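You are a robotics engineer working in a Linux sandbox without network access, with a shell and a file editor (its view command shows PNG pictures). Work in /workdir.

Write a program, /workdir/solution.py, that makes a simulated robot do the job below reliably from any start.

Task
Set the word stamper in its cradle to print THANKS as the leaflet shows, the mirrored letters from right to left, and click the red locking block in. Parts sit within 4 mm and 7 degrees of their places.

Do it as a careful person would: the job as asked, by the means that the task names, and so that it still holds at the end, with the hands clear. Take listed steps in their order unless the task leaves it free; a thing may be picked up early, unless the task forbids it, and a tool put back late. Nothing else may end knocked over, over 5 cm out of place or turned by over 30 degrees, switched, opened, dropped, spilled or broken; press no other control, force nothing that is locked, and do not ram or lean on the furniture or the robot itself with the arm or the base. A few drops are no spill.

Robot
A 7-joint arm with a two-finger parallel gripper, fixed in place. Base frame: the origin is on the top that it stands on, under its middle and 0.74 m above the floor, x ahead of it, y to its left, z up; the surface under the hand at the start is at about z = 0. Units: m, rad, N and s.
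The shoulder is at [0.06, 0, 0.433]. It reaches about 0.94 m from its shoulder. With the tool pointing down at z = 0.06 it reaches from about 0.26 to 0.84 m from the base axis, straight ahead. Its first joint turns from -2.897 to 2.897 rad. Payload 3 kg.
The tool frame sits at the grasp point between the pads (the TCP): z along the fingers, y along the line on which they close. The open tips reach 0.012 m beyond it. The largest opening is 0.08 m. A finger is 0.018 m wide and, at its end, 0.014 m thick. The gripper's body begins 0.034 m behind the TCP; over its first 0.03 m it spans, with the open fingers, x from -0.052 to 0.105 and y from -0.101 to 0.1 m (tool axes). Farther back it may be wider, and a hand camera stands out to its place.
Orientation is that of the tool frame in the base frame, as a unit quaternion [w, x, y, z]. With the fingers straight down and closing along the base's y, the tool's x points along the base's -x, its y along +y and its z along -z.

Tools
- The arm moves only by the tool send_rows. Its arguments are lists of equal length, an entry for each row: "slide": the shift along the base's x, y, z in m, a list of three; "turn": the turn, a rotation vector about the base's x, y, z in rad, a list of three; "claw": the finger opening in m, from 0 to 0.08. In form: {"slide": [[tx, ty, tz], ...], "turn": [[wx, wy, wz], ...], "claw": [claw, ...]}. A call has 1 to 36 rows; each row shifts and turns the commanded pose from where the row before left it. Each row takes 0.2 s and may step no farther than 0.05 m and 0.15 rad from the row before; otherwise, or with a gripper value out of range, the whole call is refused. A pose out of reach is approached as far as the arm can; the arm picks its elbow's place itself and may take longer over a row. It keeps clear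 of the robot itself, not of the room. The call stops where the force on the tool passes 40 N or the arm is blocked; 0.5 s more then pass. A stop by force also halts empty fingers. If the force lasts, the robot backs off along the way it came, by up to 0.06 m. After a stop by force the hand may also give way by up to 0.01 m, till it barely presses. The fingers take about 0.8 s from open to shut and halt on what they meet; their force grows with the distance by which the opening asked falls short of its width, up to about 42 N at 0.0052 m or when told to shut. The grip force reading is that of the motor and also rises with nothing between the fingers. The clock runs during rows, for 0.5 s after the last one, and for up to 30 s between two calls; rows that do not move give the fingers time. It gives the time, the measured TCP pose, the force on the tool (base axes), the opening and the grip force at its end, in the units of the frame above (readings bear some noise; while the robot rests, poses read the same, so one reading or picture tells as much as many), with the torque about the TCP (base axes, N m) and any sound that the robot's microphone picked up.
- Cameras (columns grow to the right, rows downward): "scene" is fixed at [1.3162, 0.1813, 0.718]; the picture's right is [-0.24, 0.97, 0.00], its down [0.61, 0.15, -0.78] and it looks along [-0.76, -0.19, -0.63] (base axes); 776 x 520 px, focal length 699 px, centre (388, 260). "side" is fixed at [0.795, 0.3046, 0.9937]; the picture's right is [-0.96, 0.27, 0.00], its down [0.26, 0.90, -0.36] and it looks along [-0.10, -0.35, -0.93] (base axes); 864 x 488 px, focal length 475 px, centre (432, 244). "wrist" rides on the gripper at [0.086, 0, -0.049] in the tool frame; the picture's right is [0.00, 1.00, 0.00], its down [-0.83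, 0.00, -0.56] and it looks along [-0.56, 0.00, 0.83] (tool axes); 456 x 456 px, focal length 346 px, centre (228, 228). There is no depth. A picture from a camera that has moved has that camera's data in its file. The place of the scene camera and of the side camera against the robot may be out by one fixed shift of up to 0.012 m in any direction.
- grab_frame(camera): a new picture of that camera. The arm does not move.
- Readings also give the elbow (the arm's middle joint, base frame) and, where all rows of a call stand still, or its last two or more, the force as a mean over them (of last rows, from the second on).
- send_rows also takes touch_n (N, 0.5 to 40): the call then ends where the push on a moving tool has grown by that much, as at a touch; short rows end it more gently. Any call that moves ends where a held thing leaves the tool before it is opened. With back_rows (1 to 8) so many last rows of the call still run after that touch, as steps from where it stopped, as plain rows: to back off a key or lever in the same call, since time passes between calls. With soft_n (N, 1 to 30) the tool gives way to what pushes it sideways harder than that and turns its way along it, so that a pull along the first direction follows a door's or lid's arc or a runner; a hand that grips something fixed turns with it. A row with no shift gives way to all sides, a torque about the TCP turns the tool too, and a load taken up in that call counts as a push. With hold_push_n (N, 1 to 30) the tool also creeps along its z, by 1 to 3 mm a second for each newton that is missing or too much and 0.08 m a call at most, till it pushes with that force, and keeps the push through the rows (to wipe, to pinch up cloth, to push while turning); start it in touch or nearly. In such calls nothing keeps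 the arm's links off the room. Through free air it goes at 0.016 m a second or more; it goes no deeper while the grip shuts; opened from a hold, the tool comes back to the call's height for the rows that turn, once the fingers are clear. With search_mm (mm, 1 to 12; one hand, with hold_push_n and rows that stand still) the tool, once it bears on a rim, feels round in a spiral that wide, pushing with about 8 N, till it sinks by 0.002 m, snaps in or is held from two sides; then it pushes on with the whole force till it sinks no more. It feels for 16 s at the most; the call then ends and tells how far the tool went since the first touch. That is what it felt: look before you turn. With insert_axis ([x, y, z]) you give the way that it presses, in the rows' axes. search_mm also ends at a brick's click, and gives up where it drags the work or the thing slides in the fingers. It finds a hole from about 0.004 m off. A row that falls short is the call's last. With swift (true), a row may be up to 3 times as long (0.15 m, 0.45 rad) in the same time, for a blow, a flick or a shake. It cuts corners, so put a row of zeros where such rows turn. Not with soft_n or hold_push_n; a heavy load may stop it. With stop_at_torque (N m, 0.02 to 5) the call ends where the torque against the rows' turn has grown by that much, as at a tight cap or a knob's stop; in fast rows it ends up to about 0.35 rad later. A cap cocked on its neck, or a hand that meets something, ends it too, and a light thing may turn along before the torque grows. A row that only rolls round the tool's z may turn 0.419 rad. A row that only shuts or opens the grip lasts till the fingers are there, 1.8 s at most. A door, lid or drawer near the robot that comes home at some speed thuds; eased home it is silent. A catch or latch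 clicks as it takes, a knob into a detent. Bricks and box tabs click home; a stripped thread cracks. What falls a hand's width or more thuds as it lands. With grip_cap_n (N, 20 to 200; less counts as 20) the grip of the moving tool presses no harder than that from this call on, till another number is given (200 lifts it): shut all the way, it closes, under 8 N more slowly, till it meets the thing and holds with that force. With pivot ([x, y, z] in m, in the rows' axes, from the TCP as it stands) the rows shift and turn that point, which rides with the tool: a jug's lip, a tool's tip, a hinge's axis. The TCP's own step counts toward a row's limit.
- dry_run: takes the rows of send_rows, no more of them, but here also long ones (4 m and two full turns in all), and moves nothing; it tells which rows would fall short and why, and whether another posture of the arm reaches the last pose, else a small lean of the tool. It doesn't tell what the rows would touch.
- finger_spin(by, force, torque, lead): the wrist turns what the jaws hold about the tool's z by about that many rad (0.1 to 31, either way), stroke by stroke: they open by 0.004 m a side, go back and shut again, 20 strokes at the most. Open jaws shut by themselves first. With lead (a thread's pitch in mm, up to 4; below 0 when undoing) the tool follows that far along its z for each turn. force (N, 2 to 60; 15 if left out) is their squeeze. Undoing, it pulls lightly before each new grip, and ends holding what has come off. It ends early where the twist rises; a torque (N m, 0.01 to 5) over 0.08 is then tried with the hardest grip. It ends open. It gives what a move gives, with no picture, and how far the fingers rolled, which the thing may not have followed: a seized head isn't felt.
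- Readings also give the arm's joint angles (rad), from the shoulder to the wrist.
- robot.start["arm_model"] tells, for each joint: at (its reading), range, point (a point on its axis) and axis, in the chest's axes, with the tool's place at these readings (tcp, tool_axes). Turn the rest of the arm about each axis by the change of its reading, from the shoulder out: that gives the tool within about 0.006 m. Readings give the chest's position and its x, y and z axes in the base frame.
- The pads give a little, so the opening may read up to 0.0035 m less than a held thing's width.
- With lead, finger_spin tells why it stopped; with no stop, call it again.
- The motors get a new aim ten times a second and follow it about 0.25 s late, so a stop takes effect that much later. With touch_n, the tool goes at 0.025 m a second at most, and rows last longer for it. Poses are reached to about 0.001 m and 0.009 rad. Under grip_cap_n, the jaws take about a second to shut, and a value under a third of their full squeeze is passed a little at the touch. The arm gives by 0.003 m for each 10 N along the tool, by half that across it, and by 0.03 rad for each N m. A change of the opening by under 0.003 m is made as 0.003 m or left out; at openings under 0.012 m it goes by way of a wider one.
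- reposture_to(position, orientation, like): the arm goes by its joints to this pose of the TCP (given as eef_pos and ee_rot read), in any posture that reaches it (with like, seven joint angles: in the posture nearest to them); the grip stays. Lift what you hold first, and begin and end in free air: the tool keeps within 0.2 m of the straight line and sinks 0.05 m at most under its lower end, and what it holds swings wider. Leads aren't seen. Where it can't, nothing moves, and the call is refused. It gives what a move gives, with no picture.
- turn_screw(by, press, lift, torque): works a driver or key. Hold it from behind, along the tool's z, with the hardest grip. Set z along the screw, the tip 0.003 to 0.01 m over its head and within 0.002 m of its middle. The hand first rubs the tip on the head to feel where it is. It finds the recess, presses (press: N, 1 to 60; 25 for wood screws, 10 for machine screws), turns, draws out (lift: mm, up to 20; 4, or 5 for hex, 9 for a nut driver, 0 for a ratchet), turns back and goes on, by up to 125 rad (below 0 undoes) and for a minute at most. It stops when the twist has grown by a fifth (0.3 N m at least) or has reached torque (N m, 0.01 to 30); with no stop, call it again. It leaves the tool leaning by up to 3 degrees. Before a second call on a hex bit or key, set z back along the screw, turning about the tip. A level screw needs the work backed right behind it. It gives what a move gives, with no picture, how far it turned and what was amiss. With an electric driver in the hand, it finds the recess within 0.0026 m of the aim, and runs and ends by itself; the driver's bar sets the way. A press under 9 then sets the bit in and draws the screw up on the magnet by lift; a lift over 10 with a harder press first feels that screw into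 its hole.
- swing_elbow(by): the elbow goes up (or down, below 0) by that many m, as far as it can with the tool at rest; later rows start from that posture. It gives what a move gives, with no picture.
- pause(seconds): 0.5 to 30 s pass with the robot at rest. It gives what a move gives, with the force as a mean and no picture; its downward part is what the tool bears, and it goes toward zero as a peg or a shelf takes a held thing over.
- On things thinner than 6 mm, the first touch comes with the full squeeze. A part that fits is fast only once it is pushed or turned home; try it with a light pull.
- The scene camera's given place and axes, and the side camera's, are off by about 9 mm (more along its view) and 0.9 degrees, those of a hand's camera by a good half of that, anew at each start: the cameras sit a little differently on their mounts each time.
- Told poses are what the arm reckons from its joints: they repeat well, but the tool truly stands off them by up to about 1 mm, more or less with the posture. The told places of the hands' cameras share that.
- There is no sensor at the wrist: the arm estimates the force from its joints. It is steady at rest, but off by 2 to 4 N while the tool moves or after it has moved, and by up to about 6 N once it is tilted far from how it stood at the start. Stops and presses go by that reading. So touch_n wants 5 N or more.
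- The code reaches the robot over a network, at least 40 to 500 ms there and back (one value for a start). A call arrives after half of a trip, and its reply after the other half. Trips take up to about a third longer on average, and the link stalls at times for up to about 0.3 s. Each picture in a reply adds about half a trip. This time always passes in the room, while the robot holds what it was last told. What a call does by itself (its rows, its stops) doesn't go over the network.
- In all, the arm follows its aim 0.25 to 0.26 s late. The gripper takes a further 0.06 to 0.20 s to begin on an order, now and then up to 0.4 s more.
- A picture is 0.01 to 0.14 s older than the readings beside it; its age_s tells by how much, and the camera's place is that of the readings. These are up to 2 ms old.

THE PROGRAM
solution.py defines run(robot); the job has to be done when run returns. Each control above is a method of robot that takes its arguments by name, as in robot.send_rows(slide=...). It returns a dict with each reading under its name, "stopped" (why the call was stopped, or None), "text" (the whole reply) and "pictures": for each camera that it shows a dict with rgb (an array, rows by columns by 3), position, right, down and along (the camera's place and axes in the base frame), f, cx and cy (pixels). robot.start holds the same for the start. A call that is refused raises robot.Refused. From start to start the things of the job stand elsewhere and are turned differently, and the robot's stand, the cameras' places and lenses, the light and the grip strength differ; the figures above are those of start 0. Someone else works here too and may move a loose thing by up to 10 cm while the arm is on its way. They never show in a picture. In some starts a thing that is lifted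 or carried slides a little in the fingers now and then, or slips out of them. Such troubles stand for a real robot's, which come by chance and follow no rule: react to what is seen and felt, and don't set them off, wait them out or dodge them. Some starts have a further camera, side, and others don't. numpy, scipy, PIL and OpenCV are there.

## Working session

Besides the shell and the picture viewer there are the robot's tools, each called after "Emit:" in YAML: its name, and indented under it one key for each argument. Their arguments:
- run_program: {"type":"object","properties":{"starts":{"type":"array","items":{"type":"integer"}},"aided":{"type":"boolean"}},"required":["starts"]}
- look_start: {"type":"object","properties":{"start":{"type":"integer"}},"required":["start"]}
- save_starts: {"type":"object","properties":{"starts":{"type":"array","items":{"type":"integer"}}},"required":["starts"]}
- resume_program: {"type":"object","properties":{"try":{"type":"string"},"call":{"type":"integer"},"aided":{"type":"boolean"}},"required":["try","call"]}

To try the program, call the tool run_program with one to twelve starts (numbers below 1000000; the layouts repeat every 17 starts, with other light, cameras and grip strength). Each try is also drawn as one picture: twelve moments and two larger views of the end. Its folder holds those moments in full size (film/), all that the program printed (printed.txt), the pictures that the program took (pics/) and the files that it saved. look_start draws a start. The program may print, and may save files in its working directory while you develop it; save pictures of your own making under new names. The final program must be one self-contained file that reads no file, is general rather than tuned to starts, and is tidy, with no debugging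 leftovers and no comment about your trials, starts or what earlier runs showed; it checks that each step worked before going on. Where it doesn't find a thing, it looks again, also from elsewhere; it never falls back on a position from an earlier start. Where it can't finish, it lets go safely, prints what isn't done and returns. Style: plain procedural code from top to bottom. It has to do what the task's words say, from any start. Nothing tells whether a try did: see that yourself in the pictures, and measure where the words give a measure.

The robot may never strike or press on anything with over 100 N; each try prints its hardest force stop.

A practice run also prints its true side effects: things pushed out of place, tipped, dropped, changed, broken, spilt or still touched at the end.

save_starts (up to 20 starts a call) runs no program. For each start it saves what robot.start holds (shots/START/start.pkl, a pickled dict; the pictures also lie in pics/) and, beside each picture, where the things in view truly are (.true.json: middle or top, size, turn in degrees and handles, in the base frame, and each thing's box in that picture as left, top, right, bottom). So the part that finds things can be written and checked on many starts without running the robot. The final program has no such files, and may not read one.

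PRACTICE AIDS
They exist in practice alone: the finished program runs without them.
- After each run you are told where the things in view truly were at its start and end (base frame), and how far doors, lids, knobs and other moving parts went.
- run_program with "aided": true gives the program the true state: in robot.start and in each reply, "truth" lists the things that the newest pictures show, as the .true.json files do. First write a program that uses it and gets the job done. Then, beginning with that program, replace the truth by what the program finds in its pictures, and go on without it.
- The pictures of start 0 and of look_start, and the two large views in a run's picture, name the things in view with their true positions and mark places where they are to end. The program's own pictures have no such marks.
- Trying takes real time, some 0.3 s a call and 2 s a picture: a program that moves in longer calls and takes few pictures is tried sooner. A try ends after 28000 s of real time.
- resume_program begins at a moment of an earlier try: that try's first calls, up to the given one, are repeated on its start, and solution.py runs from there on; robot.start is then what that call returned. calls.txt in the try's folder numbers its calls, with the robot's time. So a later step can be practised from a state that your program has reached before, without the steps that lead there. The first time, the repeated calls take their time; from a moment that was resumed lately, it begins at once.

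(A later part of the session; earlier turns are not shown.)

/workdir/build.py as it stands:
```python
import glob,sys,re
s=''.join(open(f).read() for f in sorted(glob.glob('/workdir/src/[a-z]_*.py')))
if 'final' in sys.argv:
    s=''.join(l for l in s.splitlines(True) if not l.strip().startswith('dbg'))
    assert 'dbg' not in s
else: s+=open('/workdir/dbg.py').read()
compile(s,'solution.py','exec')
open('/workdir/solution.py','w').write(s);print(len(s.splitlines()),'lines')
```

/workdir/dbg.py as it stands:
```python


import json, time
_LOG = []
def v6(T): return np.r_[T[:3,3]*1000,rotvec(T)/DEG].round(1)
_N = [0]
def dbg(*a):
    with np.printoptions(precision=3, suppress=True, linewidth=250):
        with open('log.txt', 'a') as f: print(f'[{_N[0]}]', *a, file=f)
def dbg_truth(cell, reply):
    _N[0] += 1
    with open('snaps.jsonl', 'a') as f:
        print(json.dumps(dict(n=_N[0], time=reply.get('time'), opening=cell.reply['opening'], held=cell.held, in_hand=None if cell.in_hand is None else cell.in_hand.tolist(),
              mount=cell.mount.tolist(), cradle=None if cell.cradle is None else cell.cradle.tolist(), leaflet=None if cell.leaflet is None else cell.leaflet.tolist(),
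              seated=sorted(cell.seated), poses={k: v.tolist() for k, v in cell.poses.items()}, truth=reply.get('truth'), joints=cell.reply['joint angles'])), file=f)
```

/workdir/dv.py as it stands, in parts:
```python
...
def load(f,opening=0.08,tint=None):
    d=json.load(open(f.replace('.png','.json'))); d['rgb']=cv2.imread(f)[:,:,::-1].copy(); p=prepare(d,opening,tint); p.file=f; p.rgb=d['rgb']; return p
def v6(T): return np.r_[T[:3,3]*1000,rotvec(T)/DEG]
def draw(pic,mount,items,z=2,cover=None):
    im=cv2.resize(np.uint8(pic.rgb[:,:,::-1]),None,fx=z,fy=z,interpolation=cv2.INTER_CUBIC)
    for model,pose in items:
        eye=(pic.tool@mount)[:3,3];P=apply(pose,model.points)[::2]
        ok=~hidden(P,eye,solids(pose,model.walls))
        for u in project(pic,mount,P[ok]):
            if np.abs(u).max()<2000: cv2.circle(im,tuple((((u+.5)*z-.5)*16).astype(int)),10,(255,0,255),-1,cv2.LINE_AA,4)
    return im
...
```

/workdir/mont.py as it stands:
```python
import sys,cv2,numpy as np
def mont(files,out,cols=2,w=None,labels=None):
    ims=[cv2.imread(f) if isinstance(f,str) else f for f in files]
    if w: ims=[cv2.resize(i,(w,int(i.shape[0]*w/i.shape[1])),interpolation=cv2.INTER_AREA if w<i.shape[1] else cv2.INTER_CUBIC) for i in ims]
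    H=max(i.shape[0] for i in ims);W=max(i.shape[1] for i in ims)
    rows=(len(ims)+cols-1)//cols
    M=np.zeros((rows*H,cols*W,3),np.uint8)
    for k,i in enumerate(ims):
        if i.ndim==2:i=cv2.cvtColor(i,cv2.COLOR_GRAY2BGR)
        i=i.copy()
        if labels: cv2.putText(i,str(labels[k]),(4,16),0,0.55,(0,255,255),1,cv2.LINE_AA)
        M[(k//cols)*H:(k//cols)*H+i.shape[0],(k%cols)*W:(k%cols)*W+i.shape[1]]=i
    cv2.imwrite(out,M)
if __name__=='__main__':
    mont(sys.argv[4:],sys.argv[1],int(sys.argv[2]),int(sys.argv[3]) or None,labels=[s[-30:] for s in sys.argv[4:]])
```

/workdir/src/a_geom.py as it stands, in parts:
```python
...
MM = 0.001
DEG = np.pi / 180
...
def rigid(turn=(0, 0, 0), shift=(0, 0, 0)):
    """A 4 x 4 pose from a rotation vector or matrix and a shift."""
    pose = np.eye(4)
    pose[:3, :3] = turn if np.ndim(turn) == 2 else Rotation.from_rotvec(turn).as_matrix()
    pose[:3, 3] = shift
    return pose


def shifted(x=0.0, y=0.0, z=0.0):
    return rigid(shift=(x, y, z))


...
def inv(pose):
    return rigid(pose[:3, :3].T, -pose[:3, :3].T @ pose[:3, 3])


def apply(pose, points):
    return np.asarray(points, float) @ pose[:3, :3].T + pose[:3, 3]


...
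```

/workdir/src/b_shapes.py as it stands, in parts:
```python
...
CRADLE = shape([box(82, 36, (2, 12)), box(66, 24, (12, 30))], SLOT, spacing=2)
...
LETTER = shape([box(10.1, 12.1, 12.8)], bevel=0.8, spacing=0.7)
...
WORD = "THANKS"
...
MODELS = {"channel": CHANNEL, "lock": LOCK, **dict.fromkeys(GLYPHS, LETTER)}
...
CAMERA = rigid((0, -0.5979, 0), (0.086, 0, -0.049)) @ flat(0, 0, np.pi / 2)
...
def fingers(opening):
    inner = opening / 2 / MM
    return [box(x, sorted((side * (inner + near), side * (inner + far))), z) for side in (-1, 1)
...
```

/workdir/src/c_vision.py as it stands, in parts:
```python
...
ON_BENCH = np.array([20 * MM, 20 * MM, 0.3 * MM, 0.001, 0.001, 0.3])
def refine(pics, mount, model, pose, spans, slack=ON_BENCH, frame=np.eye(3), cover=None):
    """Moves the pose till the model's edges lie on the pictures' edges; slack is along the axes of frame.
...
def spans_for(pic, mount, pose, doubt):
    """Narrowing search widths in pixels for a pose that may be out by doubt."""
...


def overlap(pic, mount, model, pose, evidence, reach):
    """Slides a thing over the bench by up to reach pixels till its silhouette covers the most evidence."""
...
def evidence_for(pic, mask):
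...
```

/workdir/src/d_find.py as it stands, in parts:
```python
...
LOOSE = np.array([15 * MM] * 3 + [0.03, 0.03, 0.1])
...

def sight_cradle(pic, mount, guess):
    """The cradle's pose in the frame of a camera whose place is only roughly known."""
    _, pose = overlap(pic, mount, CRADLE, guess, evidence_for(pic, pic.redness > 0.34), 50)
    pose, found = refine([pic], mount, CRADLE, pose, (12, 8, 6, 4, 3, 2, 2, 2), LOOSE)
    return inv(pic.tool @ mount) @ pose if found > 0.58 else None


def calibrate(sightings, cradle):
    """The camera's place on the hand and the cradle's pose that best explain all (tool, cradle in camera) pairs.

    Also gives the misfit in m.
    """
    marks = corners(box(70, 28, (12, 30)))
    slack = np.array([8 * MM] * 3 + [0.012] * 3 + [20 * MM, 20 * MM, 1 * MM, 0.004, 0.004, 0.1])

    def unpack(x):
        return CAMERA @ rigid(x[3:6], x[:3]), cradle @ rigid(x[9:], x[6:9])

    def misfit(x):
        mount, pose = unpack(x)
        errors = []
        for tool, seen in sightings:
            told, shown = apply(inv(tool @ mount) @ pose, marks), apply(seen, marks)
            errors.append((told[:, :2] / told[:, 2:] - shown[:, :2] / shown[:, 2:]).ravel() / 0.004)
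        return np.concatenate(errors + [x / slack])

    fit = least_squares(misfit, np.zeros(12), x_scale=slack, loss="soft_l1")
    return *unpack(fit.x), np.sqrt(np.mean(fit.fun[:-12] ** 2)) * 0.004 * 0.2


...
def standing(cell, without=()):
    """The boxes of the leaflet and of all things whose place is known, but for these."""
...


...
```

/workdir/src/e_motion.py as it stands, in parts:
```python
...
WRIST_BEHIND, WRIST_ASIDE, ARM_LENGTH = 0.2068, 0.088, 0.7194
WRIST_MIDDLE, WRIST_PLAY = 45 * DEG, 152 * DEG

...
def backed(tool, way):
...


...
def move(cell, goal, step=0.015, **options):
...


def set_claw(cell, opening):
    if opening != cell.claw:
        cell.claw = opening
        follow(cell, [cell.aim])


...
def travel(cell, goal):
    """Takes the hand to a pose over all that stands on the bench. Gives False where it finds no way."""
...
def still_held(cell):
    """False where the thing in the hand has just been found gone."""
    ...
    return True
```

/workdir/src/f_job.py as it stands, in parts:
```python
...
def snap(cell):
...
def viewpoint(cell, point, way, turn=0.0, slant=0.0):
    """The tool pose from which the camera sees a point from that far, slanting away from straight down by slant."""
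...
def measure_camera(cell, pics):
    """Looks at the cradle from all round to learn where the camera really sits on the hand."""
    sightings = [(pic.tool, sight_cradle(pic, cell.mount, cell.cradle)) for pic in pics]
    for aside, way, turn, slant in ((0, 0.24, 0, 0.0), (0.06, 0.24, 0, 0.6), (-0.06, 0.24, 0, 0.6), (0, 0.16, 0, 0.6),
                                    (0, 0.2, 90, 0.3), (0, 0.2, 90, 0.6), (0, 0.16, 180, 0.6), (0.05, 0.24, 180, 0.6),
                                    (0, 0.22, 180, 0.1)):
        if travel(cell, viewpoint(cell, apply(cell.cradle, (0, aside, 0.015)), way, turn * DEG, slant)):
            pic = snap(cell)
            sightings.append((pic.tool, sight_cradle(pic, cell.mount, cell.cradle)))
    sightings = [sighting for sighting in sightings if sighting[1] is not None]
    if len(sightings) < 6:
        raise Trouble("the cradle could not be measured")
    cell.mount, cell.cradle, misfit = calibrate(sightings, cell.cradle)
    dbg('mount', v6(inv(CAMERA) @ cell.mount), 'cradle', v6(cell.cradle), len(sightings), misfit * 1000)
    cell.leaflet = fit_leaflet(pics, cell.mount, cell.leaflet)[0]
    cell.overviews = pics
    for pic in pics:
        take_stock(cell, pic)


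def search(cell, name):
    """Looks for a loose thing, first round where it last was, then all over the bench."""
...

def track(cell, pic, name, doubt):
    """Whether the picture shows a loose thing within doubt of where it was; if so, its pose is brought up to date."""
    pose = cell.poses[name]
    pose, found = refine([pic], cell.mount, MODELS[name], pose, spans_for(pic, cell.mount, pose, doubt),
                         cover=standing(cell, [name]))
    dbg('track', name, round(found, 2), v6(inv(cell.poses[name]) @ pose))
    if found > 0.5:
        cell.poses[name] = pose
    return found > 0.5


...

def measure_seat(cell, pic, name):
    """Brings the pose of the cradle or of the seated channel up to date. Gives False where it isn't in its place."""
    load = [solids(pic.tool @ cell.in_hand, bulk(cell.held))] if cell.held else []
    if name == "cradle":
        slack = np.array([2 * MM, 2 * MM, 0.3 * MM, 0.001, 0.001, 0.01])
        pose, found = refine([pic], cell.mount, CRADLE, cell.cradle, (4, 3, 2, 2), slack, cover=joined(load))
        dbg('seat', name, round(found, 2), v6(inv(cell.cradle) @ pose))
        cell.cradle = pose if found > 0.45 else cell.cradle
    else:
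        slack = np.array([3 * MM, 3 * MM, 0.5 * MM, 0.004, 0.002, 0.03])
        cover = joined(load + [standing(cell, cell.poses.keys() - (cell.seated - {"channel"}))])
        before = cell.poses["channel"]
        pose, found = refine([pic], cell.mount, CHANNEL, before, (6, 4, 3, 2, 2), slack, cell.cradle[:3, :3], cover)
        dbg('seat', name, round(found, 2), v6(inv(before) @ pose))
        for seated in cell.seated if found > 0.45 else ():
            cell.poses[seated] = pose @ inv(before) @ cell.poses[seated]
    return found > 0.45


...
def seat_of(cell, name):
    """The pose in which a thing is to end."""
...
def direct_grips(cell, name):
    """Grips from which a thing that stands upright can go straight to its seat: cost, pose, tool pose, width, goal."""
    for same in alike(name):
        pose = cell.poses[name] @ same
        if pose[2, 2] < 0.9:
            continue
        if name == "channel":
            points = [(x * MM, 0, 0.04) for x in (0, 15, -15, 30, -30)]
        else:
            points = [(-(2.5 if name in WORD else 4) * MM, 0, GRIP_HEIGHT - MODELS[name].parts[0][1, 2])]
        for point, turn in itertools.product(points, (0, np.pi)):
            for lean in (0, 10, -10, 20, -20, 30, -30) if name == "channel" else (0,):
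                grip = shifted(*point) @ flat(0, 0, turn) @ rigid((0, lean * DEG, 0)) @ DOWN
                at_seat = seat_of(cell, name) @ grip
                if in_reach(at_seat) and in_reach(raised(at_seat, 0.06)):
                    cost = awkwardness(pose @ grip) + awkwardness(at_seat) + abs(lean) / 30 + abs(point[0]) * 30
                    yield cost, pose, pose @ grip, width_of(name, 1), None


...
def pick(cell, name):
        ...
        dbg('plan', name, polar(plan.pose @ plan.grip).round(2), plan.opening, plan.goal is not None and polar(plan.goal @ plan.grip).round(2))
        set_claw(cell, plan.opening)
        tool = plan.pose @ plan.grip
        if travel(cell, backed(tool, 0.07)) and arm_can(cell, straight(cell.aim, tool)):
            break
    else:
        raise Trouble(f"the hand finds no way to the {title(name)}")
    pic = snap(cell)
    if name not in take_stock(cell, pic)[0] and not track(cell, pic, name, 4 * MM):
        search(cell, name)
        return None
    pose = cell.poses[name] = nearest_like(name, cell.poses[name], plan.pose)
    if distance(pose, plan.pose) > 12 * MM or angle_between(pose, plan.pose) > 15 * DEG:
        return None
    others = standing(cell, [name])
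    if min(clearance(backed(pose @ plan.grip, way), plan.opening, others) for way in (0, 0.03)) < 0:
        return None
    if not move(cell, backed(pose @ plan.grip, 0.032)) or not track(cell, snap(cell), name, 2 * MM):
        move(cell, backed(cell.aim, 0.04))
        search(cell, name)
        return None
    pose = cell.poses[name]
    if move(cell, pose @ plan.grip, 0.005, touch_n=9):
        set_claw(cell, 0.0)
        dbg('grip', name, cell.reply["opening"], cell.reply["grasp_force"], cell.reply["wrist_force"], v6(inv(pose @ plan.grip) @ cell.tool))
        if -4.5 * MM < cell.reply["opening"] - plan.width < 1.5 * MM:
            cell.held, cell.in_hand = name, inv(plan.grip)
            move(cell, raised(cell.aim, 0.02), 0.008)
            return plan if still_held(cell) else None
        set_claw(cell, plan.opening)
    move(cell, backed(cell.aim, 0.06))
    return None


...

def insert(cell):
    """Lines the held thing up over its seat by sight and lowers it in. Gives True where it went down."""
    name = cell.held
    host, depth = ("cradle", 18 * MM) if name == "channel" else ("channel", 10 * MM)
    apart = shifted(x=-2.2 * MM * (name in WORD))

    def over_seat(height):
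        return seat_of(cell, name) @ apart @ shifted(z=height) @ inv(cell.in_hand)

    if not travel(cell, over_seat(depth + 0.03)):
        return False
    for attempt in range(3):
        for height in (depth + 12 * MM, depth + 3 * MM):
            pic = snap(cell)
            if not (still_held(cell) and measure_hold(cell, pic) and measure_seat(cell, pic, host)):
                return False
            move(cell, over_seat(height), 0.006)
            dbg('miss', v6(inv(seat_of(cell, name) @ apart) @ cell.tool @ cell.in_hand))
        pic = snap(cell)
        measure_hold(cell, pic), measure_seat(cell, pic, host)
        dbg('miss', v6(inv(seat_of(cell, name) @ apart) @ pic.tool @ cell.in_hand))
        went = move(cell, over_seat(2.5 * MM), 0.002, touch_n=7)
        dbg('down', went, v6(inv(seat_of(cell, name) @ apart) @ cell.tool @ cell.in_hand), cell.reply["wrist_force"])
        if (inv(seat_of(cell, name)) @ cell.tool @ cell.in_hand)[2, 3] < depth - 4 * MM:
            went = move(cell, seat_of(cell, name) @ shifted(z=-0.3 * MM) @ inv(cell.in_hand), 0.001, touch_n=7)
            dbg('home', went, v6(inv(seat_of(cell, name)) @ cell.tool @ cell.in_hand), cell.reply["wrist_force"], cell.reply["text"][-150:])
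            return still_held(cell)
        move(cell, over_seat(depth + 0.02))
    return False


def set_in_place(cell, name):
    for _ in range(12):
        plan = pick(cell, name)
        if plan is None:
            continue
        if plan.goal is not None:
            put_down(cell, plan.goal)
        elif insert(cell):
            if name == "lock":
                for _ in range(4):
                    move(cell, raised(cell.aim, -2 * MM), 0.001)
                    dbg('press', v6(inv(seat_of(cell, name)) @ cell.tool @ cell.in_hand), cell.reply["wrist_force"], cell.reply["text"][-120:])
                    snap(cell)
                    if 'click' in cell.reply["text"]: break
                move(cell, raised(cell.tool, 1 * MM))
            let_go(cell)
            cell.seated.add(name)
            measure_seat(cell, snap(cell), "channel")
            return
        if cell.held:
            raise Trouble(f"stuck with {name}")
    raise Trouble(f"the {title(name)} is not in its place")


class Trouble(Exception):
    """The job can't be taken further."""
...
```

```bash
cd /workdir && cut -c1-260 runs/009_start2/log.txt
```

```text
[12] mount [-7.7 -4.3  7.7  0.6 -0.4 -0. ] cradle [ 455.2  392.6    1.2   -0.    -0.2 -134.9] 12 1.7549125701333677
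[12] plan channel [1.04 0.7  0.04 0.   0.   0.78] 0.047 False
[12] untwist [0.536, 0.428, 0.086, 2.203, -1.977, -0.065, -1.347]
[14] track channel 0.66 [-0.1  0.2  0.1  0.   0.  -0.2]
[14] grip channel 0.0328 42.1 [0.4, 0.2, 2.9] [ 0.1 -0.1 -0.5 -0.1  0.1  0.3]
[15] hold channel 0.79 [ 0.1  0.2 -0.4 -0.4 -0.  -0.3]
[15] seat cradle 0.82 [ 0.2 -0.  -0.  -0.  -0.  -0. ]
[15] miss [-0.5  0.3 29.8  0.1  0.3 -0. ]
[16] hold channel 0.82 [ 0.   0.   0.  -0.3  0.  -0. ]
[16] seat cradle 0.86 [-0.2 -0.2  0.   0.  -0.   0.1]
[16] miss [-0.   0.1 21.   0.  -0.1 -0.1]
[17] hold channel 0.76 [-0.1  0.1  0.3 -0.1  0.3 -0.2]
[17] seat cradle 0.82 [ 0.1  0.4 -0.  -0.  -0.  -0.1]
[17] miss [-0.2 -0.4 21.3  0.2  0.4  0.2]
[17] down True [-0.3  0.6  2.5  0.2  0.3  0.2] [-0.2, 1.0, -1.8]
[17] home True [-0.4  0.3  0.5  0.1  0.2  0.2] [0.3, 1.0, -0.2] a turn about the tool's z of: [5.934, -1.222]
chest position: [0.0001, -0.0001, 0.433]
chest axes: [[1.0, 0.0, 0.0], [0.0, 1.0, 0.0], [0.0, 0.0, 1.0]]
[18] seat channel 0.66 [-0.4 -1.  -0.3 -0.  -0.  -0.2]
[18] plan T [ 0.79  0.4   0.02 -0.    0.    0.95] 0.0322 False
[20] track T 0.59 [ 1.4  0.2  0.1  0.   0.  -0.2]
[20] grip T 0.0231 42.1 [0.6, 0.2, 2.2] [-0.3  0.7 -0.7  0.  -0.  -0.1]
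[21] hold T 0.92 [ 3.4  0.1 -0.8  0.1  2.9 -0.1]
[21] seat channel 0.71 [ 0.5 -0.1 -0.1 -0.1  0.   0.1]
[21] miss [ 0.3 -0.9 22.9  0.2  0.  -0.2]
[22] hold T 0.71 [-0.4  0.  -0.5 -0.2  9.   0. ]
[22] seat channel 0.78 [ 1.   0.2  0.1 -0.  -0.  -0. ]
[22] miss [ 0.2 -1.1 14.1  0.   0.1 -0.1]
[23] hold T 0.97 [ 0.1 -0.1  0.7  0.2 -8.5 -0. ]
[23] seat channel 0.81 [-1.3  0.  -0.1  0.1  0.  -0. ]
[23] miss [ 2.9 -1.4 14.  -0.2 -8.3 -0.1]
[23] short stopped in row 4: the force on the tool changed by as much as was asked; the commanded pose now lies on the row's line, as far along as the tool got [-1.5 -1.6 -8.9  0.2 -4.8  0.1] [0.8, 1.0, 1.5] [0.244, 0.702, 0.466, 2.194, -0.648, 0.541, -2.695]
[23] down False [ 1.9 -1.7 11.5 -0.2 -4.8 -0.1] [0.8, 1.0, 1.5]
[24] hold T 0.91 [ 0.3  0.  -0.3  0.  -0.6 -0.1]
[24] seat channel 0.75 [-0.5 -0.  -0.  -0.   0.  -0. ]
[24] miss [ 0.   0.3 22.4  0.   0.5 -0.1]
[25] hold T 0.91 [ 0.2  0.  -0.1 -0.   0.1 -0.1]
[25] seat channel 0.76 [-0.4 -0.1  0.1 -0.  -0.   0. ]
[25] miss [ 0.3  0.6 13.2  0.   0.6 -0.1]
[26] hold T 0.92 [-0.1  0.  -0.   0.  -0.2 -0. ]
[26] seat channel 0.79 [ 0.8  0.1  0.1  0.   0.  -0. ]
[26] miss [-0.3  0.1 14.   0.1  0.5  0. ]
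[26] down True [-0.5  0.3  2.9 -0.   0.4 -0. ] [2.2, 0.0, -0.3]
[26] short stopped in row 4: the force on the tool changed by as much as was asked; the commanded pose now lies on the row's line, as far along as the tool got [ 0.4  0.4 -1.5  0.   0.4  0. ] [1.8, 2.9, 3.4] [0.291, 0.702, 0.384, 2.239, -0.768, 0.372, -2.592]
[26] home False [-0.6  0.4  1.1 -0.   0.4 -0. ] [1.8, 2.9, 3.4] ]
stopped in row 4: the force on the tool changed by as much as was asked; the commanded pose now lies on the row's line, as far along as the tool got
[27] seat channel 0.66 [ 0.2  0.5 -0.2 -0.   0.  -0.7]
[27] plan H [0.99 0.51 0.02 0.   0.   1.8 ] 0.0322 False
[29] track H 0.72 [-0.6 -0.2  0.2 -0.   0.   0.9]
[29] grip H 0.0231 42.1 [0.4, 2.2, 1.9] [ 0.3 -0.6  0.8 -0.2  0.3 -0. ]
[30] hold H 0.81 [ 1.   0.2 -1.9  0.2  1.7  0.1]
[30] seat channel 0.81 [ 0.9 -0.9  0.   0.   0.   0.7]
[30] miss [-0.6 -0.3 22.1 -0.2 -0.3  0.2]
[31] hold H 0.81 [ 0.1 -0.  -0.7  0.1 -2.4  0. ]
[31] seat channel 0.86 [-0.3 -0.1  0.  -0.   0.   0.1]
[31] miss [-0.1 -0.3 13.1 -0.4 -0.1  0.1]
[32] hold H 0.71 [ 0.8  0.  -6.5  0.1 -5.6  0. ]
[32] seat channel 0.81 [ 0.2  0.1  0.1 -0.   0.  -0.1]
[32] miss [-0.3 -1.  20.3 -0.3  5.5  0.1]
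[32] short stopped in row 9: the force on the tool changed by as much as was asked; the commanded pose now lies on the row's line, as far along as the tool got [ 0.3 -0.2 -5.5  0.  -0.6 -0.1] [0.4, 1.1, 1.0] [0.85, 0.681, -0.054, 2.157, 0.103, 0.401, -0.082]
[32] down False [-0.4  0.2  8.  -0.   0.6  0.1] [0.4, 1.1, 1.0]
[33] hold H 0.88 [ 0.1  0.   6.2 -0.   4.8 -0.1]
[33] seat channel 0.88 [ 0.  0.  0. -0.  0. -0.]
[33] miss [ 0.3 -0.3 22.3 -0.1  0.1 -0.1]
[34] hold H 0.82 [-0.6 -0.  -0.2  0.1 -1.8 -0. ]
[34] seat channel 0.86 [-0.2 -0.2  0.  -0.   0.   0.1]
[34] miss [ 0.1 -0.5 13.  -0.3 -0.  -0.1]
[35] hold H 0.75 [ 0.5  0.1 -6.3  0.   2.5 -0. ]
[35] seat channel 0.79 [-0.   0.5  0.1 -0.   0.  -0.2]
[35] miss [ 0.7 -1.2 20.5 -0.2 -2.4  0.2]
[35] short stopped in row 8: the force on the tool changed by as much as was asked; the commanded pose now lies on the row's line, as far along as the tool got [-0.   0.  -5.4  0.1  0.9 -0.1] [1.7, 0.1, 1.0] [0.836, 0.674, -0.04, 2.204, 0.108, 0.291, -0.086]
[35] down False [-0.   0.   8.   0.1 -0.9  0.1] [1.7, 0.1, 1.0]
[36] hold H 0.87 [-0.1 -0.   7.4 -0.   5.4 -0. ]
[36] seat channel 0.85 [ 0.3 -0.1  0.  -0.   0.   0.1]
[36] miss [ 0.2 -0.1 22.6  0.1  0.1 -0.4]
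[37] hold H 0.84 [ 0.1 -0.  -0.5  0.1 -5.6 -0. ]
[37] seat channel 0.83 [-0.1 -0.7  0.  -0.   0.  -0. ]
[37] miss [ 0.3  0.1 13.7 -0.1  0.4 -0.4]
[38] hold H 0.77 [ 0.4  0.1 -6.4  0.1  1.7 -0.1]
[38] seat channel 0.81 [ 0.   0.4 -0.  -0.   0.  -0. ]
[38] miss [ 1.  -1.  21.2 -0.1 -1.3 -0.2]
[38] short stopped in row 4: the force on the tool changed by as much as was asked; the commanded pose now lies on the row's line, as far along as the tool got [ -0.3   1.1 -14.7  -0.1   1.2   0.3] [-0.1, 0.2, 1.0] [0.827, 0.644, -0.03, 2.229, 0.112, 0.276, -0
[38] down False [-0.1 -1.  17.2 -0.1 -1.2 -0.3] [-0.1, 0.2, 1.0]
```

```bash
cd /workdir && cat >> dv.py <<'E'
def snaps(d):
    S=[json.loads(l) for l in open(d+'/snaps.jsonl')];F=sorted(glob.glob(d+'/pics/*wrist.png'));F=F[len(F)-len(S):]
    t=load(F[0]).tint;out={}
    for s,f in zip(S,F):
        c=SimpleNamespace(**s);c.mount=np.array(c.mount);c.tint=t;c.file=f;c.seated=set(c.seated);c.poses={k:np.array(v) for k,v in c.poses.items()}
        for k in ('cradle','leaflet','in_hand'):
            if getattr(c,k) is not None: setattr(c,k,np.array(getattr(c,k)))
        out[s['n']]=c
    return out
def pic_of(c): return load(c.file,c.opening,c.tint)
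def bgr(p): return np.ascontiguousarray(p.rgb[:,:,::-1])
E
python - <<'E'
from dv import *
S=snaps('runs/009_start2');ims=[]
for n in (15,20,21,31,32,34):
    c=S[n];p=pic_of(c);nx=S[n+1]
    it=[(MODELS[c.held],p.tool@nx.in_hand)] if c.held else [(LETTER,nx.poses['T'])]
    im=draw(p,c.mount,it,z=3)
    ims.append(im if n==15 else im[-800:,330:1130])
mont(ims,'v/a.png',3,600)
E
```

```text
(no output)
```

View /workdir/v/a.png

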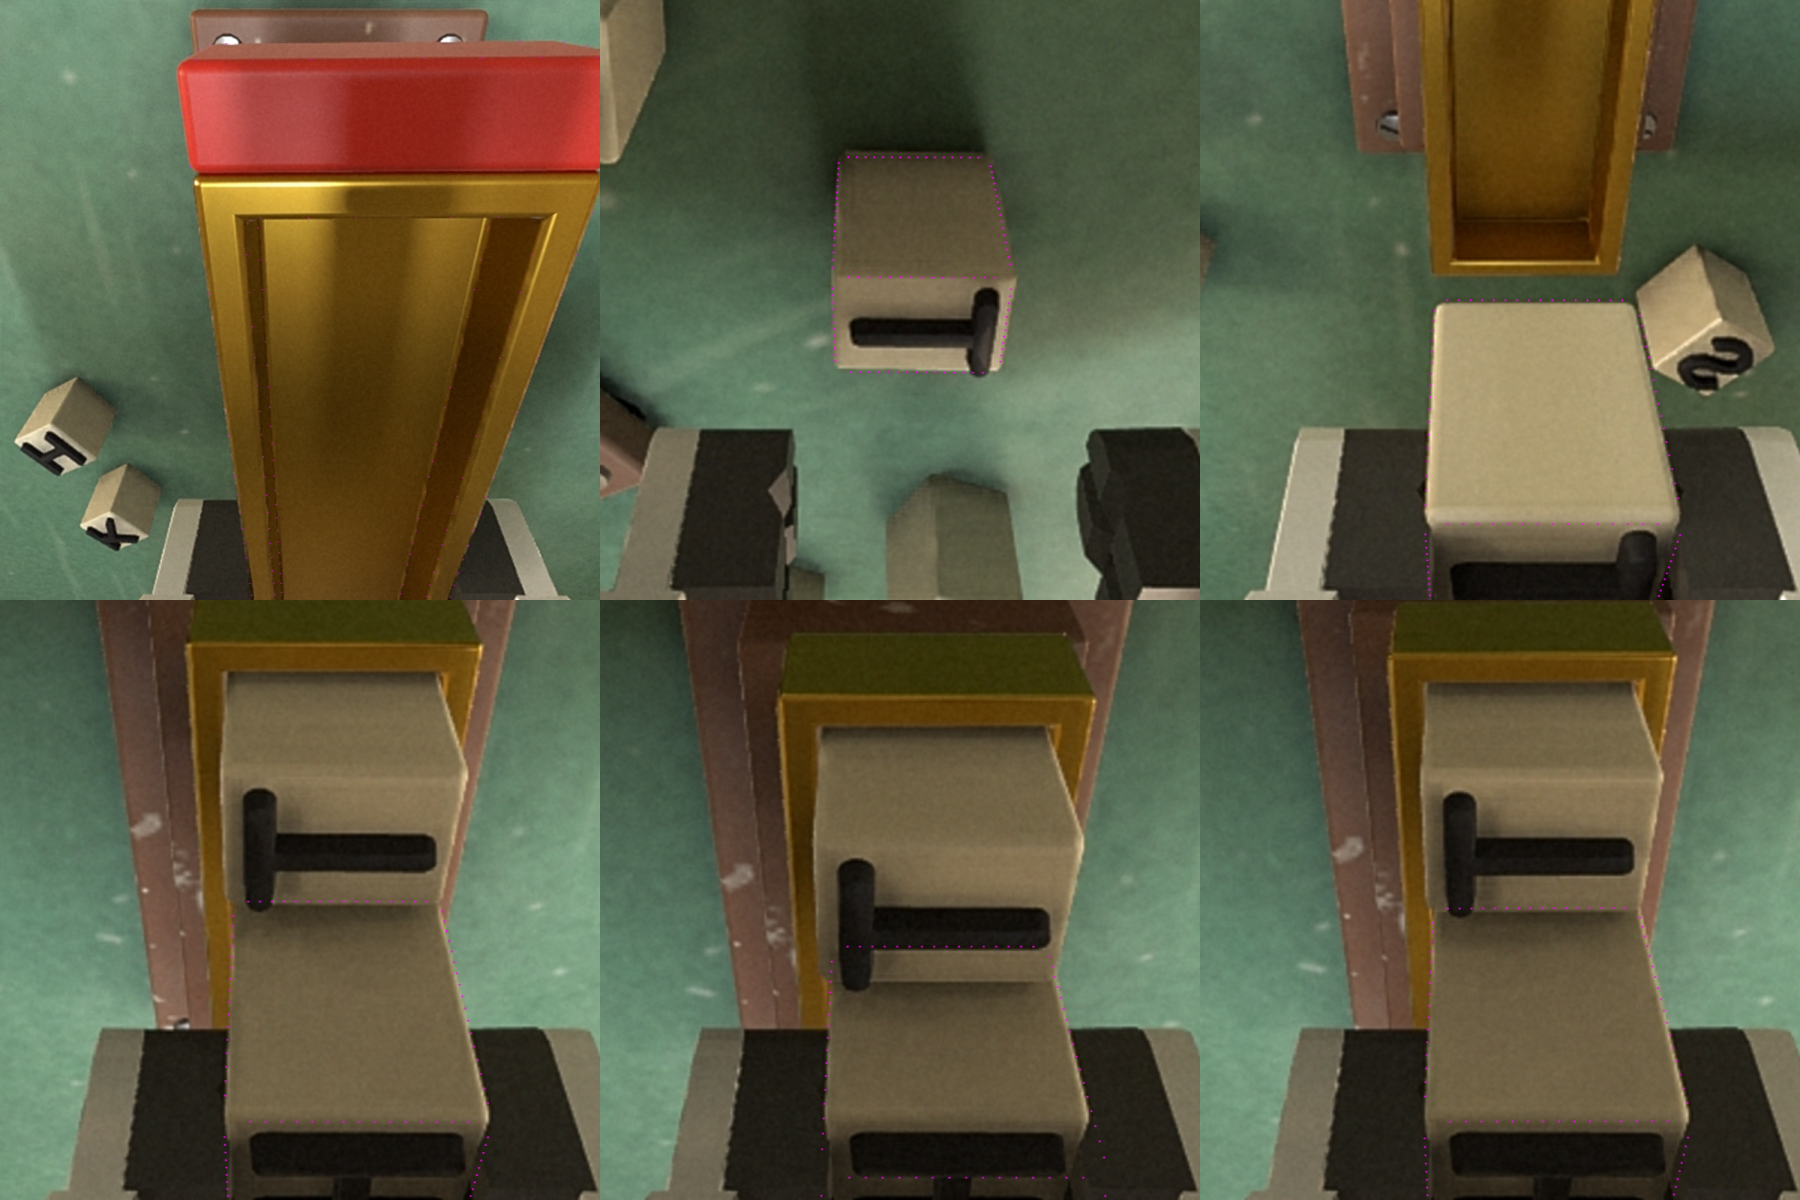

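```bash
cd /workdir && cat > t10.py <<'E'
from dv import *
d=sys.argv[1];S=snaps(d);P=[pic_of(S[n]) for n in range(1,13)];c0=S[4].cradle
sg=[(p.tool,sight_cradle(p,CAMERA,c0)) for p in P]
def rep(sg,m,c):
    for (tool,seen),p in zip(sg,P):
        if seen is None: print('none');continue
        pose,q=refine([p],m,CRADLE,c,(6,4,3,2,2),np.array([.01,.01,.01,.001,.001,.02]))
        print(v6(inv(c)@tool@m@seen).round(1),v6(inv(c)@pose).round(1)[[0,1,2,5]],round(q,2),np.round(S[P.index(p)+1].joints,1))
P=[p for p in P]
class PL(list):
    def index(s,p): return [i for i,q in enumerate(s) if q is p][0]
P=PL(P)
m,c,mis=calibrate([s for s in sg if s[1] is not None],c0);print(v6(inv(CAMERA)@m),v6(c),mis*1000);rep(sg,m,c)
E
python t10.py runs/009_start2
```

```text
[-7.66 -4.32  7.67  0.6  -0.42 -0.03] [ 455.21  392.62    1.2    -0.02   -0.16 -134.86] 1.7549125701333677
[-1.7 -1.4 -7.  -0.9  0.5 -0.1] [-1.4 -1.  -5.9 -0.1] 0.87 [ 0.6  0.3  0.   1.4 -0.   1.9  0. ]
[-1.6 -0.1 -1.4  0.8 -0.1 -0.2] [-1.6 -0.4 -1.6 -0.2] 0.92 [ 0.7 -0.   0.1  2.2  0.   1.4  0. ]
[ 0.   0.3 -1.1  0.3 -0.4  0.1] [-0.   0.2 -0.9  0.1] 0.91 [ 0.7  0.6  0.1  1.3 -0.   1.6  0. ]
[-0.5  0.3  0.1  0.6 -0.2 -0. ] [-0.5  0.1  0.2 -0. ] 0.91 [ 0.7  0.9  0.1  1.3 -0.1  1.5  0. ]
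[ 0.5  0.   0.3  0.8 -0.2  0. ] [ 0.3 -0.2  0.2  0. ] 0.88 [ 0.6  0.4  0.1  2.3 -0.   0.4  0. ]
[ 0.1  0.3 -0.  -0.2  0.  -0.1] [ 0.1  0.3  0.  -0.1] 0.86 [ 0.8  0.4  0.1  2.3 -0.1  0.4  0.1]
[-0.   0.1  0.2  0.4 -0.1 -0. ] [ 0.3  0.   0.3 -0. ] 0.83 [ 0.7  0.7  0.   2.1 -0.1  0.4  0.1]
[-0.5  0.5  0.2  0.3  0.1 -0. ] [-0.5  0.4  0.2  0. ] 0.88 [ 0.7  0.6  0.1  2.1 -0.7  0.6 -1. ]
[ 4.2 -0.2 -0.9  0.2  0.1  0. ] [-0.6  0.1 -0.3  0.1] 0.77 [ 0.4  0.6  0.3  2.1 -0.4  0.5 -1.3]
[ 5.3  0.1  0.4 -0.3 -0.1 -0.1] [-1.1  0.2  0.3 -0.1] 0.79 [ 0.2  0.8  0.5  2.  -0.8  0.6 -2.6]
[-1.2  0.1  0.2  0.9  0.3 -0. ] [-0.9 -0.2 -0.2 -0. ] 0.86 [ 0.1  0.7  0.6  1.9 -0.6  0.7 -2.7]
[-1.  -0.1  0.3 -0.  -0.  -0. ] [-1.  -0.1  0.3 -0. ] 0.91 [ 0.4  0.6  0.3  2.1 -2.2  0.1 -1.2]
```

```bash
cd /workdir && cat >> t10.py <<'E'
for it in range(2):
    sg=[]
    for p in P:
        pose,q=refine([p],m,CRADLE,c,(4,3,2,2),LOOSE);sg.append((p.tool,inv(p.tool@m)@pose))
    m,c,mis=calibrate(sg,c0);print(v6(inv(CAMERA)@m),v6(c),mis*1000)
rep(sg,m,c)
E
python t10.py runs/009_start2 | tail -14
```

```text
[-7.76 -4.24  8.72  0.6  -0.39  0.06] [ 455.54  392.98    0.58    0.13   -0.15 -134.97] 0.21828126969487405
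[-7.76 -4.23  8.73  0.6  -0.39  0.06] [ 455.54  392.99    0.57    0.13   -0.15 -134.97] 0.21706989174095168
[-1.5 -1.5 -7.2 -1.   0.7 -0.1] [-1.2 -1.2 -6.4 -0.1] 0.87 [ 0.6  0.3  0.   1.4 -0.   1.9  0. ]
[-1.2  0.  -1.7  0.7 -0.2 -0.2] [-1.5 -0.2 -2.3 -0.1] 0.92 [ 0.7 -0.   0.1  2.2  0.   1.4  0. ]
[ 0.2 -0.  -1.3  0.2 -0.3  0.1] [ 0.2 -0.1 -1.2  0.1] 0.91 [ 0.7  0.6  0.1  1.3 -0.   1.6  0. ]
[-0.1  0.3 -0.3  0.5 -0.3 -0. ] [-0.1  0.1 -0.2 -0. ] 0.9 [ 0.7  0.9  0.1  1.3 -0.1  1.5  0. ]
[ 0.2  0.1  0.2  0.7 -0.3  0.1] [-0.  -0.2 -0.   0. ] 0.88 [ 0.6  0.4  0.1  2.3 -0.   0.4  0. ]
[-0.   0.2 -0.3 -0.3 -0.1 -0.1] [-0.   0.2 -0.3 -0.1] 0.86 [ 0.8  0.4  0.1  2.3 -0.1  0.4  0.1]
[ 0.1  0.1  0.1  0.2 -0.1  0. ] [0.1 0.  0.  0. ] 0.83 [ 0.7  0.7  0.   2.1 -0.1  0.4  0.1]
[ 0.   0.1 -0.1  0.3 -0.   0. ] [ 0.   0.  -0.1  0. ] 0.88 [ 0.7  0.6  0.1  2.1 -0.7  0.6 -1. ]
[-0.1 -0.5 -0.4  0.1 -0.1  0.1] [-0.1 -0.6 -0.4  0.1] 0.77 [ 0.4  0.6  0.3  2.1 -0.4  0.5 -1.3]
[ 0.   0.1  0.1 -0.3  0.1 -0. ] [ 0.1  0.2  0.1 -0. ] 0.8 [ 0.2  0.8  0.5  2.  -0.8  0.6 -2.6]
[-0.1  0.1  0.   0.9  0.1  0. ] [ 0.1 -0.2 -0.3  0. ] 0.86 [ 0.1  0.7  0.6  1.9 -0.6  0.7 -2.7]
[-0.3 -0.1 -0.1  0.  -0.2  0. ] [-0.3 -0.1 -0.1  0. ] 0.91 [ 0.4  0.6  0.3  2.1 -2.2  0.1 -1.2]
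```

```bash
cd /workdir && python - <<'E'
s=open('src/f_job.py').read()
a=s.index('    sightings = [(pic.tool, sight_cradle');b=s.index("    dbg('mount'")
s=s[:a]+'''    views = list(pics)
    for aside, way, turn, slant in ((0, 0.24, 0, 0.0), (0.06, 0.24, 0, 0.6), (-0.06, 0.24, 0, 0.6), (0, 0.16, 0, 0.6),
                                    (0, 0.2, 90, 0.3), (0, 0.22, 180, 0.1), (0.05, 0.24, 180, 0.6), (0, 0.16, 180, 0.6)):
        if travel(cell, viewpoint(cell, apply(cell.cradle, (0, aside, 0.015)), way, turn * DEG, slant)):
            views.append(snap(cell))
    first_guess = cell.cradle
    for rough in (True, False, False):
        sightings = [(pic.tool, sight_cradle(pic, cell.mount, cell.cradle, rough)) for pic in views]
        sightings = [sighting for sighting in sightings if sighting[1] is not None]
        if len(sightings) < 5:
            raise Trouble("the cradle could not be measured")
        cell.mount, cell.cradle, misfit = calibrate(sightings, first_guess)
'''+s[b:]
a=s.index('def track(');b=s.index('def measure_seat')
s=s[:a]+'''def track(cell, pics, name, doubt):
    """Whether the pictures show a loose thing within doubt of where it was; if so, its pose is brought up to date."""
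    pose = cell.poses[name]
    slack = ON_BENCH * [1, 1, len(pics) ** 2, 1, 1, 1]
    pose, found = refine(pics, cell.mount, MODELS[name], pose, spans_for(pics[-1], cell.mount, pose, doubt), slack,
                         cover=standing(cell, [name]))
    dbg('track', name, round(found, 2), v6(inv(cell.poses[name]) @ pose))
    if found > 0.5:
        cell.poses[name] = pose
    return found > 0.5


def measure_hold(cell, pic):
    """Finds how the held thing lies between the fingers. Gives False where its edges aren't found."""
    model, axes = MODELS[cell.held], pic.tool[:3, :3]
    firm = np.array([0.3 * MM, 0.7 * MM, 0.3 * MM, 0.005, 0.002, 0.005])
    loose = np.array([5 * MM, 0.7 * MM, 5 * MM, 0.005, 0.1, 0.005])
    pose, found = refine([pic], cell.mount, model, pic.tool @ cell.in_hand, (4, 3, 2, 2), firm, axes)
    dbg('hold', cell.held, round(found, 2), v6(inv(pic.tool) @ pose @ inv(cell.in_hand)))
    if found < 0.72:
        guesses = [pic.tool @ rigid((0, pitch, 0), (x * MM, 0, z * MM)) @ cell.in_hand
                   for x, z, pitch in itertools.product((-3, 0, 3), (0, 3, 6), (-0.15, 0, 0.15))]
        slid = max((refine([pic], cell.mount, model, guess, (6, 4, 3, 2, 2), loose, axes) for guess in guesses),
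                   key=lambda fit: fit[1])
        dbg('   slid?', round(slid[1], 2), v6(inv(pic.tool) @ slid[0] @ inv(cell.in_hand)))
        pose, found = slid if slid[1] > found + 0.12 else (pose, found)
    if found > 0.4:
        cell.in_hand = inv(pic.tool) @ pose
    return found > 0.4


'''+s[b:]
s=s.replace("not track(cell, pic, name, 4 * MM)","not track(cell, [pic], name, 4 * MM)")
s=s.replace('''    if not move(cell, backed(pose @ plan.grip, 0.032)) or not track(cell, snap(cell), name, 2 * MM):
        move(cell, backed(cell.aim, 0.04))
        search(cell, name)
        return None
    pose = cell.poses[name]
    if move(cell, pose @ plan.grip, 0.005, touch_n=9):
''','''    move(cell, backed(pose @ plan.grip, 0.032))
    close_up = snap(cell)
    if not track(cell, [close_up], name, 2 * MM):
        move(cell, backed(cell.aim, 0.04))
        search(cell, name)
        return None
    track(cell, [pic, close_up], name, 1 * MM)
    pose = cell.poses[name]
    if move(cell, pose @ plan.grip, 0.005, touch_n=9):
''')
s=s.replace('''            cell.held, cell.in_hand = name, inv(plan.grip)
''','''            offset = (inv(cell.tool) @ pose @ plan.grip)[:3, 3] * [1, 0, 1]
            cell.held, cell.in_hand = name, shifted(*offset) @ inv(plan.grip)
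''')
s=s.replace('''        for point, turn in itertools.product(points, (0, np.pi)):
''','''        for point, turn in itertools.product(points, (0, np.pi) if name == "channel" else (0,)):
''')
a=s.index('def insert(');b=s.index('def set_in_place')
s=s[:a]+'''def insert(cell):
    """Lines the held thing up over its seat by sight and lowers it in. Gives True where it went down."""
    name = cell.held
    host, depth = ("cradle", 18 * MM) if name == "channel" else ("channel", 10 * MM)
    apart = -2.2 * MM * (name in WORD)

    def tool_for(height, along=apart):
        return seat_of(cell, name) @ shifted(along, 0, height) @ inv(cell.in_hand)

    if not travel(cell, tool_for(depth + 0.03)):
        return False
    for attempt in range(3):
        for height in (depth + 6 * MM, depth + 2.5 * MM):
            pic = snap(cell)
            if not (still_held(cell) and measure_hold(cell, pic) and measure_seat(cell, pic, host)):
                return False
            line_up(cell, tool_for(height))
        went = nudge(cell, tool_for(2.5 * MM), 0.002, touch_n=7)
        dbg('down', went, v6(inv(tool_for(0) @ cell.in_hand) @ cell.tool @ cell.in_hand), cell.reply["wrist_force"])
        if (inv(seat_of(cell, name)) @ cell.tool @ cell.in_hand)[2, 3] < depth - 4 * MM:
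            went = nudge(cell, tool_for(-0.3 * MM, 0), 0.001, touch_n=7)
            dbg('home', went, v6(inv(seat_of(cell, name)) @ cell.tool @ cell.in_hand), cell.reply["wrist_force"])
            return still_held(cell)
        move(cell, tool_for(depth + 0.012))
    return False


'''+s[b:]
s=s.replace('''cell.reply["text"][-120:])''','''repr(cell.reply["text"]))''')
open('src/f_job.py','w').write(s)
s=open('src/d_find.py').read()
a=s.index('def sight_cradle');b=s.index('def calibrate')
s=s[:a]+'''def sight_cradle(pic, mount, pose, rough):
    """The cradle's pose in the camera's frame, or None; rough, where the camera's place is hardly known yet."""
    if rough:
        _, pose = overlap(pic, mount, CRADLE, pose, evidence_for(pic, pic.redness > 0.34), 50)
    pose, found = refine([pic], mount, CRADLE, pose, (12, 8, 6) * rough + (4, 3, 2, 2), LOOSE)
    return inv(pic.tool @ mount) @ pose if found > 0.58 else None


'''+s[b:]
open('src/d_find.py','w').write(s)
s=open('src/e_motion.py').read()
s=s.replace("152 * DEG","157 * DEG")
s=s.replace('''def set_claw(''','''def nudge(cell, goal, step, **options):
    """Moves by the way from the measured pose to the goal, so that the arm's lag behind its aim is allowed for."""
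    return move(cell, rigid((goal @ inv(cell.tool) @ cell.aim)[:3, :3], cell.aim[:3, 3] + (goal - cell.tool)[:3, 3]),
                step, **options)


def line_up(cell, goal):
    """Brings the measured pose on to the goal, most closely on the line on which the fingers close."""
    for _ in range(5):
        nudge(cell, goal, 0.008)
        miss = np.abs((inv(goal) @ cell.tool)[:3, 3])
        dbg('   line', v6(inv(goal) @ cell.tool), v6(inv(goal) @ cell.aim))
        if (miss < np.array([0.5, 0.2, 1.0]) * MM).all():
            break


def set_claw(''')
open('src/e_motion.py','w').write(s)
E
python build.py
```

```text
1196 lines
```

Emit:
run_program:
  starts: [2]
  aided: true

```text
start 2: the program ran to its end; ended at 460 s after 338 calls; force stops 0; side effects: none; picture: runs/010_start2/film.png
truly, at the start (base frame, m): stamper channel middle [0.413, 0.595, 0.022], turned 104.0 degrees; letter t block middle [0.34, 0.286, 0.014], turned 103.0 degrees; letter h block middle [0.34, 0.423, 0.014], turned 165.0 degrees; letter a block middle [0.568, 0.514, 0.014], turned -66.0 degrees; letter n block middle [0.352, 0.108, 0.014], turned -51.0 degrees; letter k block middle [0.307, 0.376, 0.014], turned 169.0 degrees; letter s block middle [0.395, 0.26, 0.014], turned -82.0 degrees; locking block middle [0.621, 0.374, 0.008], turned -72.0 degrees; stamper cradle middle [0.456, 0.393, 0.015], turned -135.0 degrees; stamper leaflet middle [0.648, 0.172, 0.133], turned -133.0 degrees; letter y block middle [0.269, 0.226, 0.014], turned 50.0 degrees; letter r block middle [0.272, 0.138, 0.014], turned -130.0 degrees; letter e block middle [0.668, 0.52, 0.014], turned -135.0 degrees
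truly, at the end (base frame, m): stamper channel middle [0.458, 0.396, 0.034], turned -135.0 degrees; letter t block middle [0.414, 0.352, 0.06], turned -135.0 degrees; letter h block middle [0.428, 0.366, 0.06], turned -135.0 degrees; letter a block middle [0.442, 0.38, 0.06], turned -135.0 degrees; letter n block middle [0.456, 0.394, 0.06], turned 45.0 degrees; letter k block middle [0.47, 0.408, 0.06], turned -135.0 degrees; letter s block middle [0.484, 0.422, 0.06], turned 45.0 degrees; locking block middle [0.499, 0.436, 0.058], turned 45.0 degrees; stamper cradle middle [0.456, 0.393, 0.015], turned -135.0 degrees; letter e block middle [0.668, 0.52, 0.014], turned -135.0 degrees; stamper leaflet middle [0.648, 0.172, 0.133], turned -133.0 degrees; letter y block middle [0.269, 0.226, 0.014], turned 50.0 degrees; letter r block middle [0.272, 0.138, 0.014], turned -130.0 degrees
```

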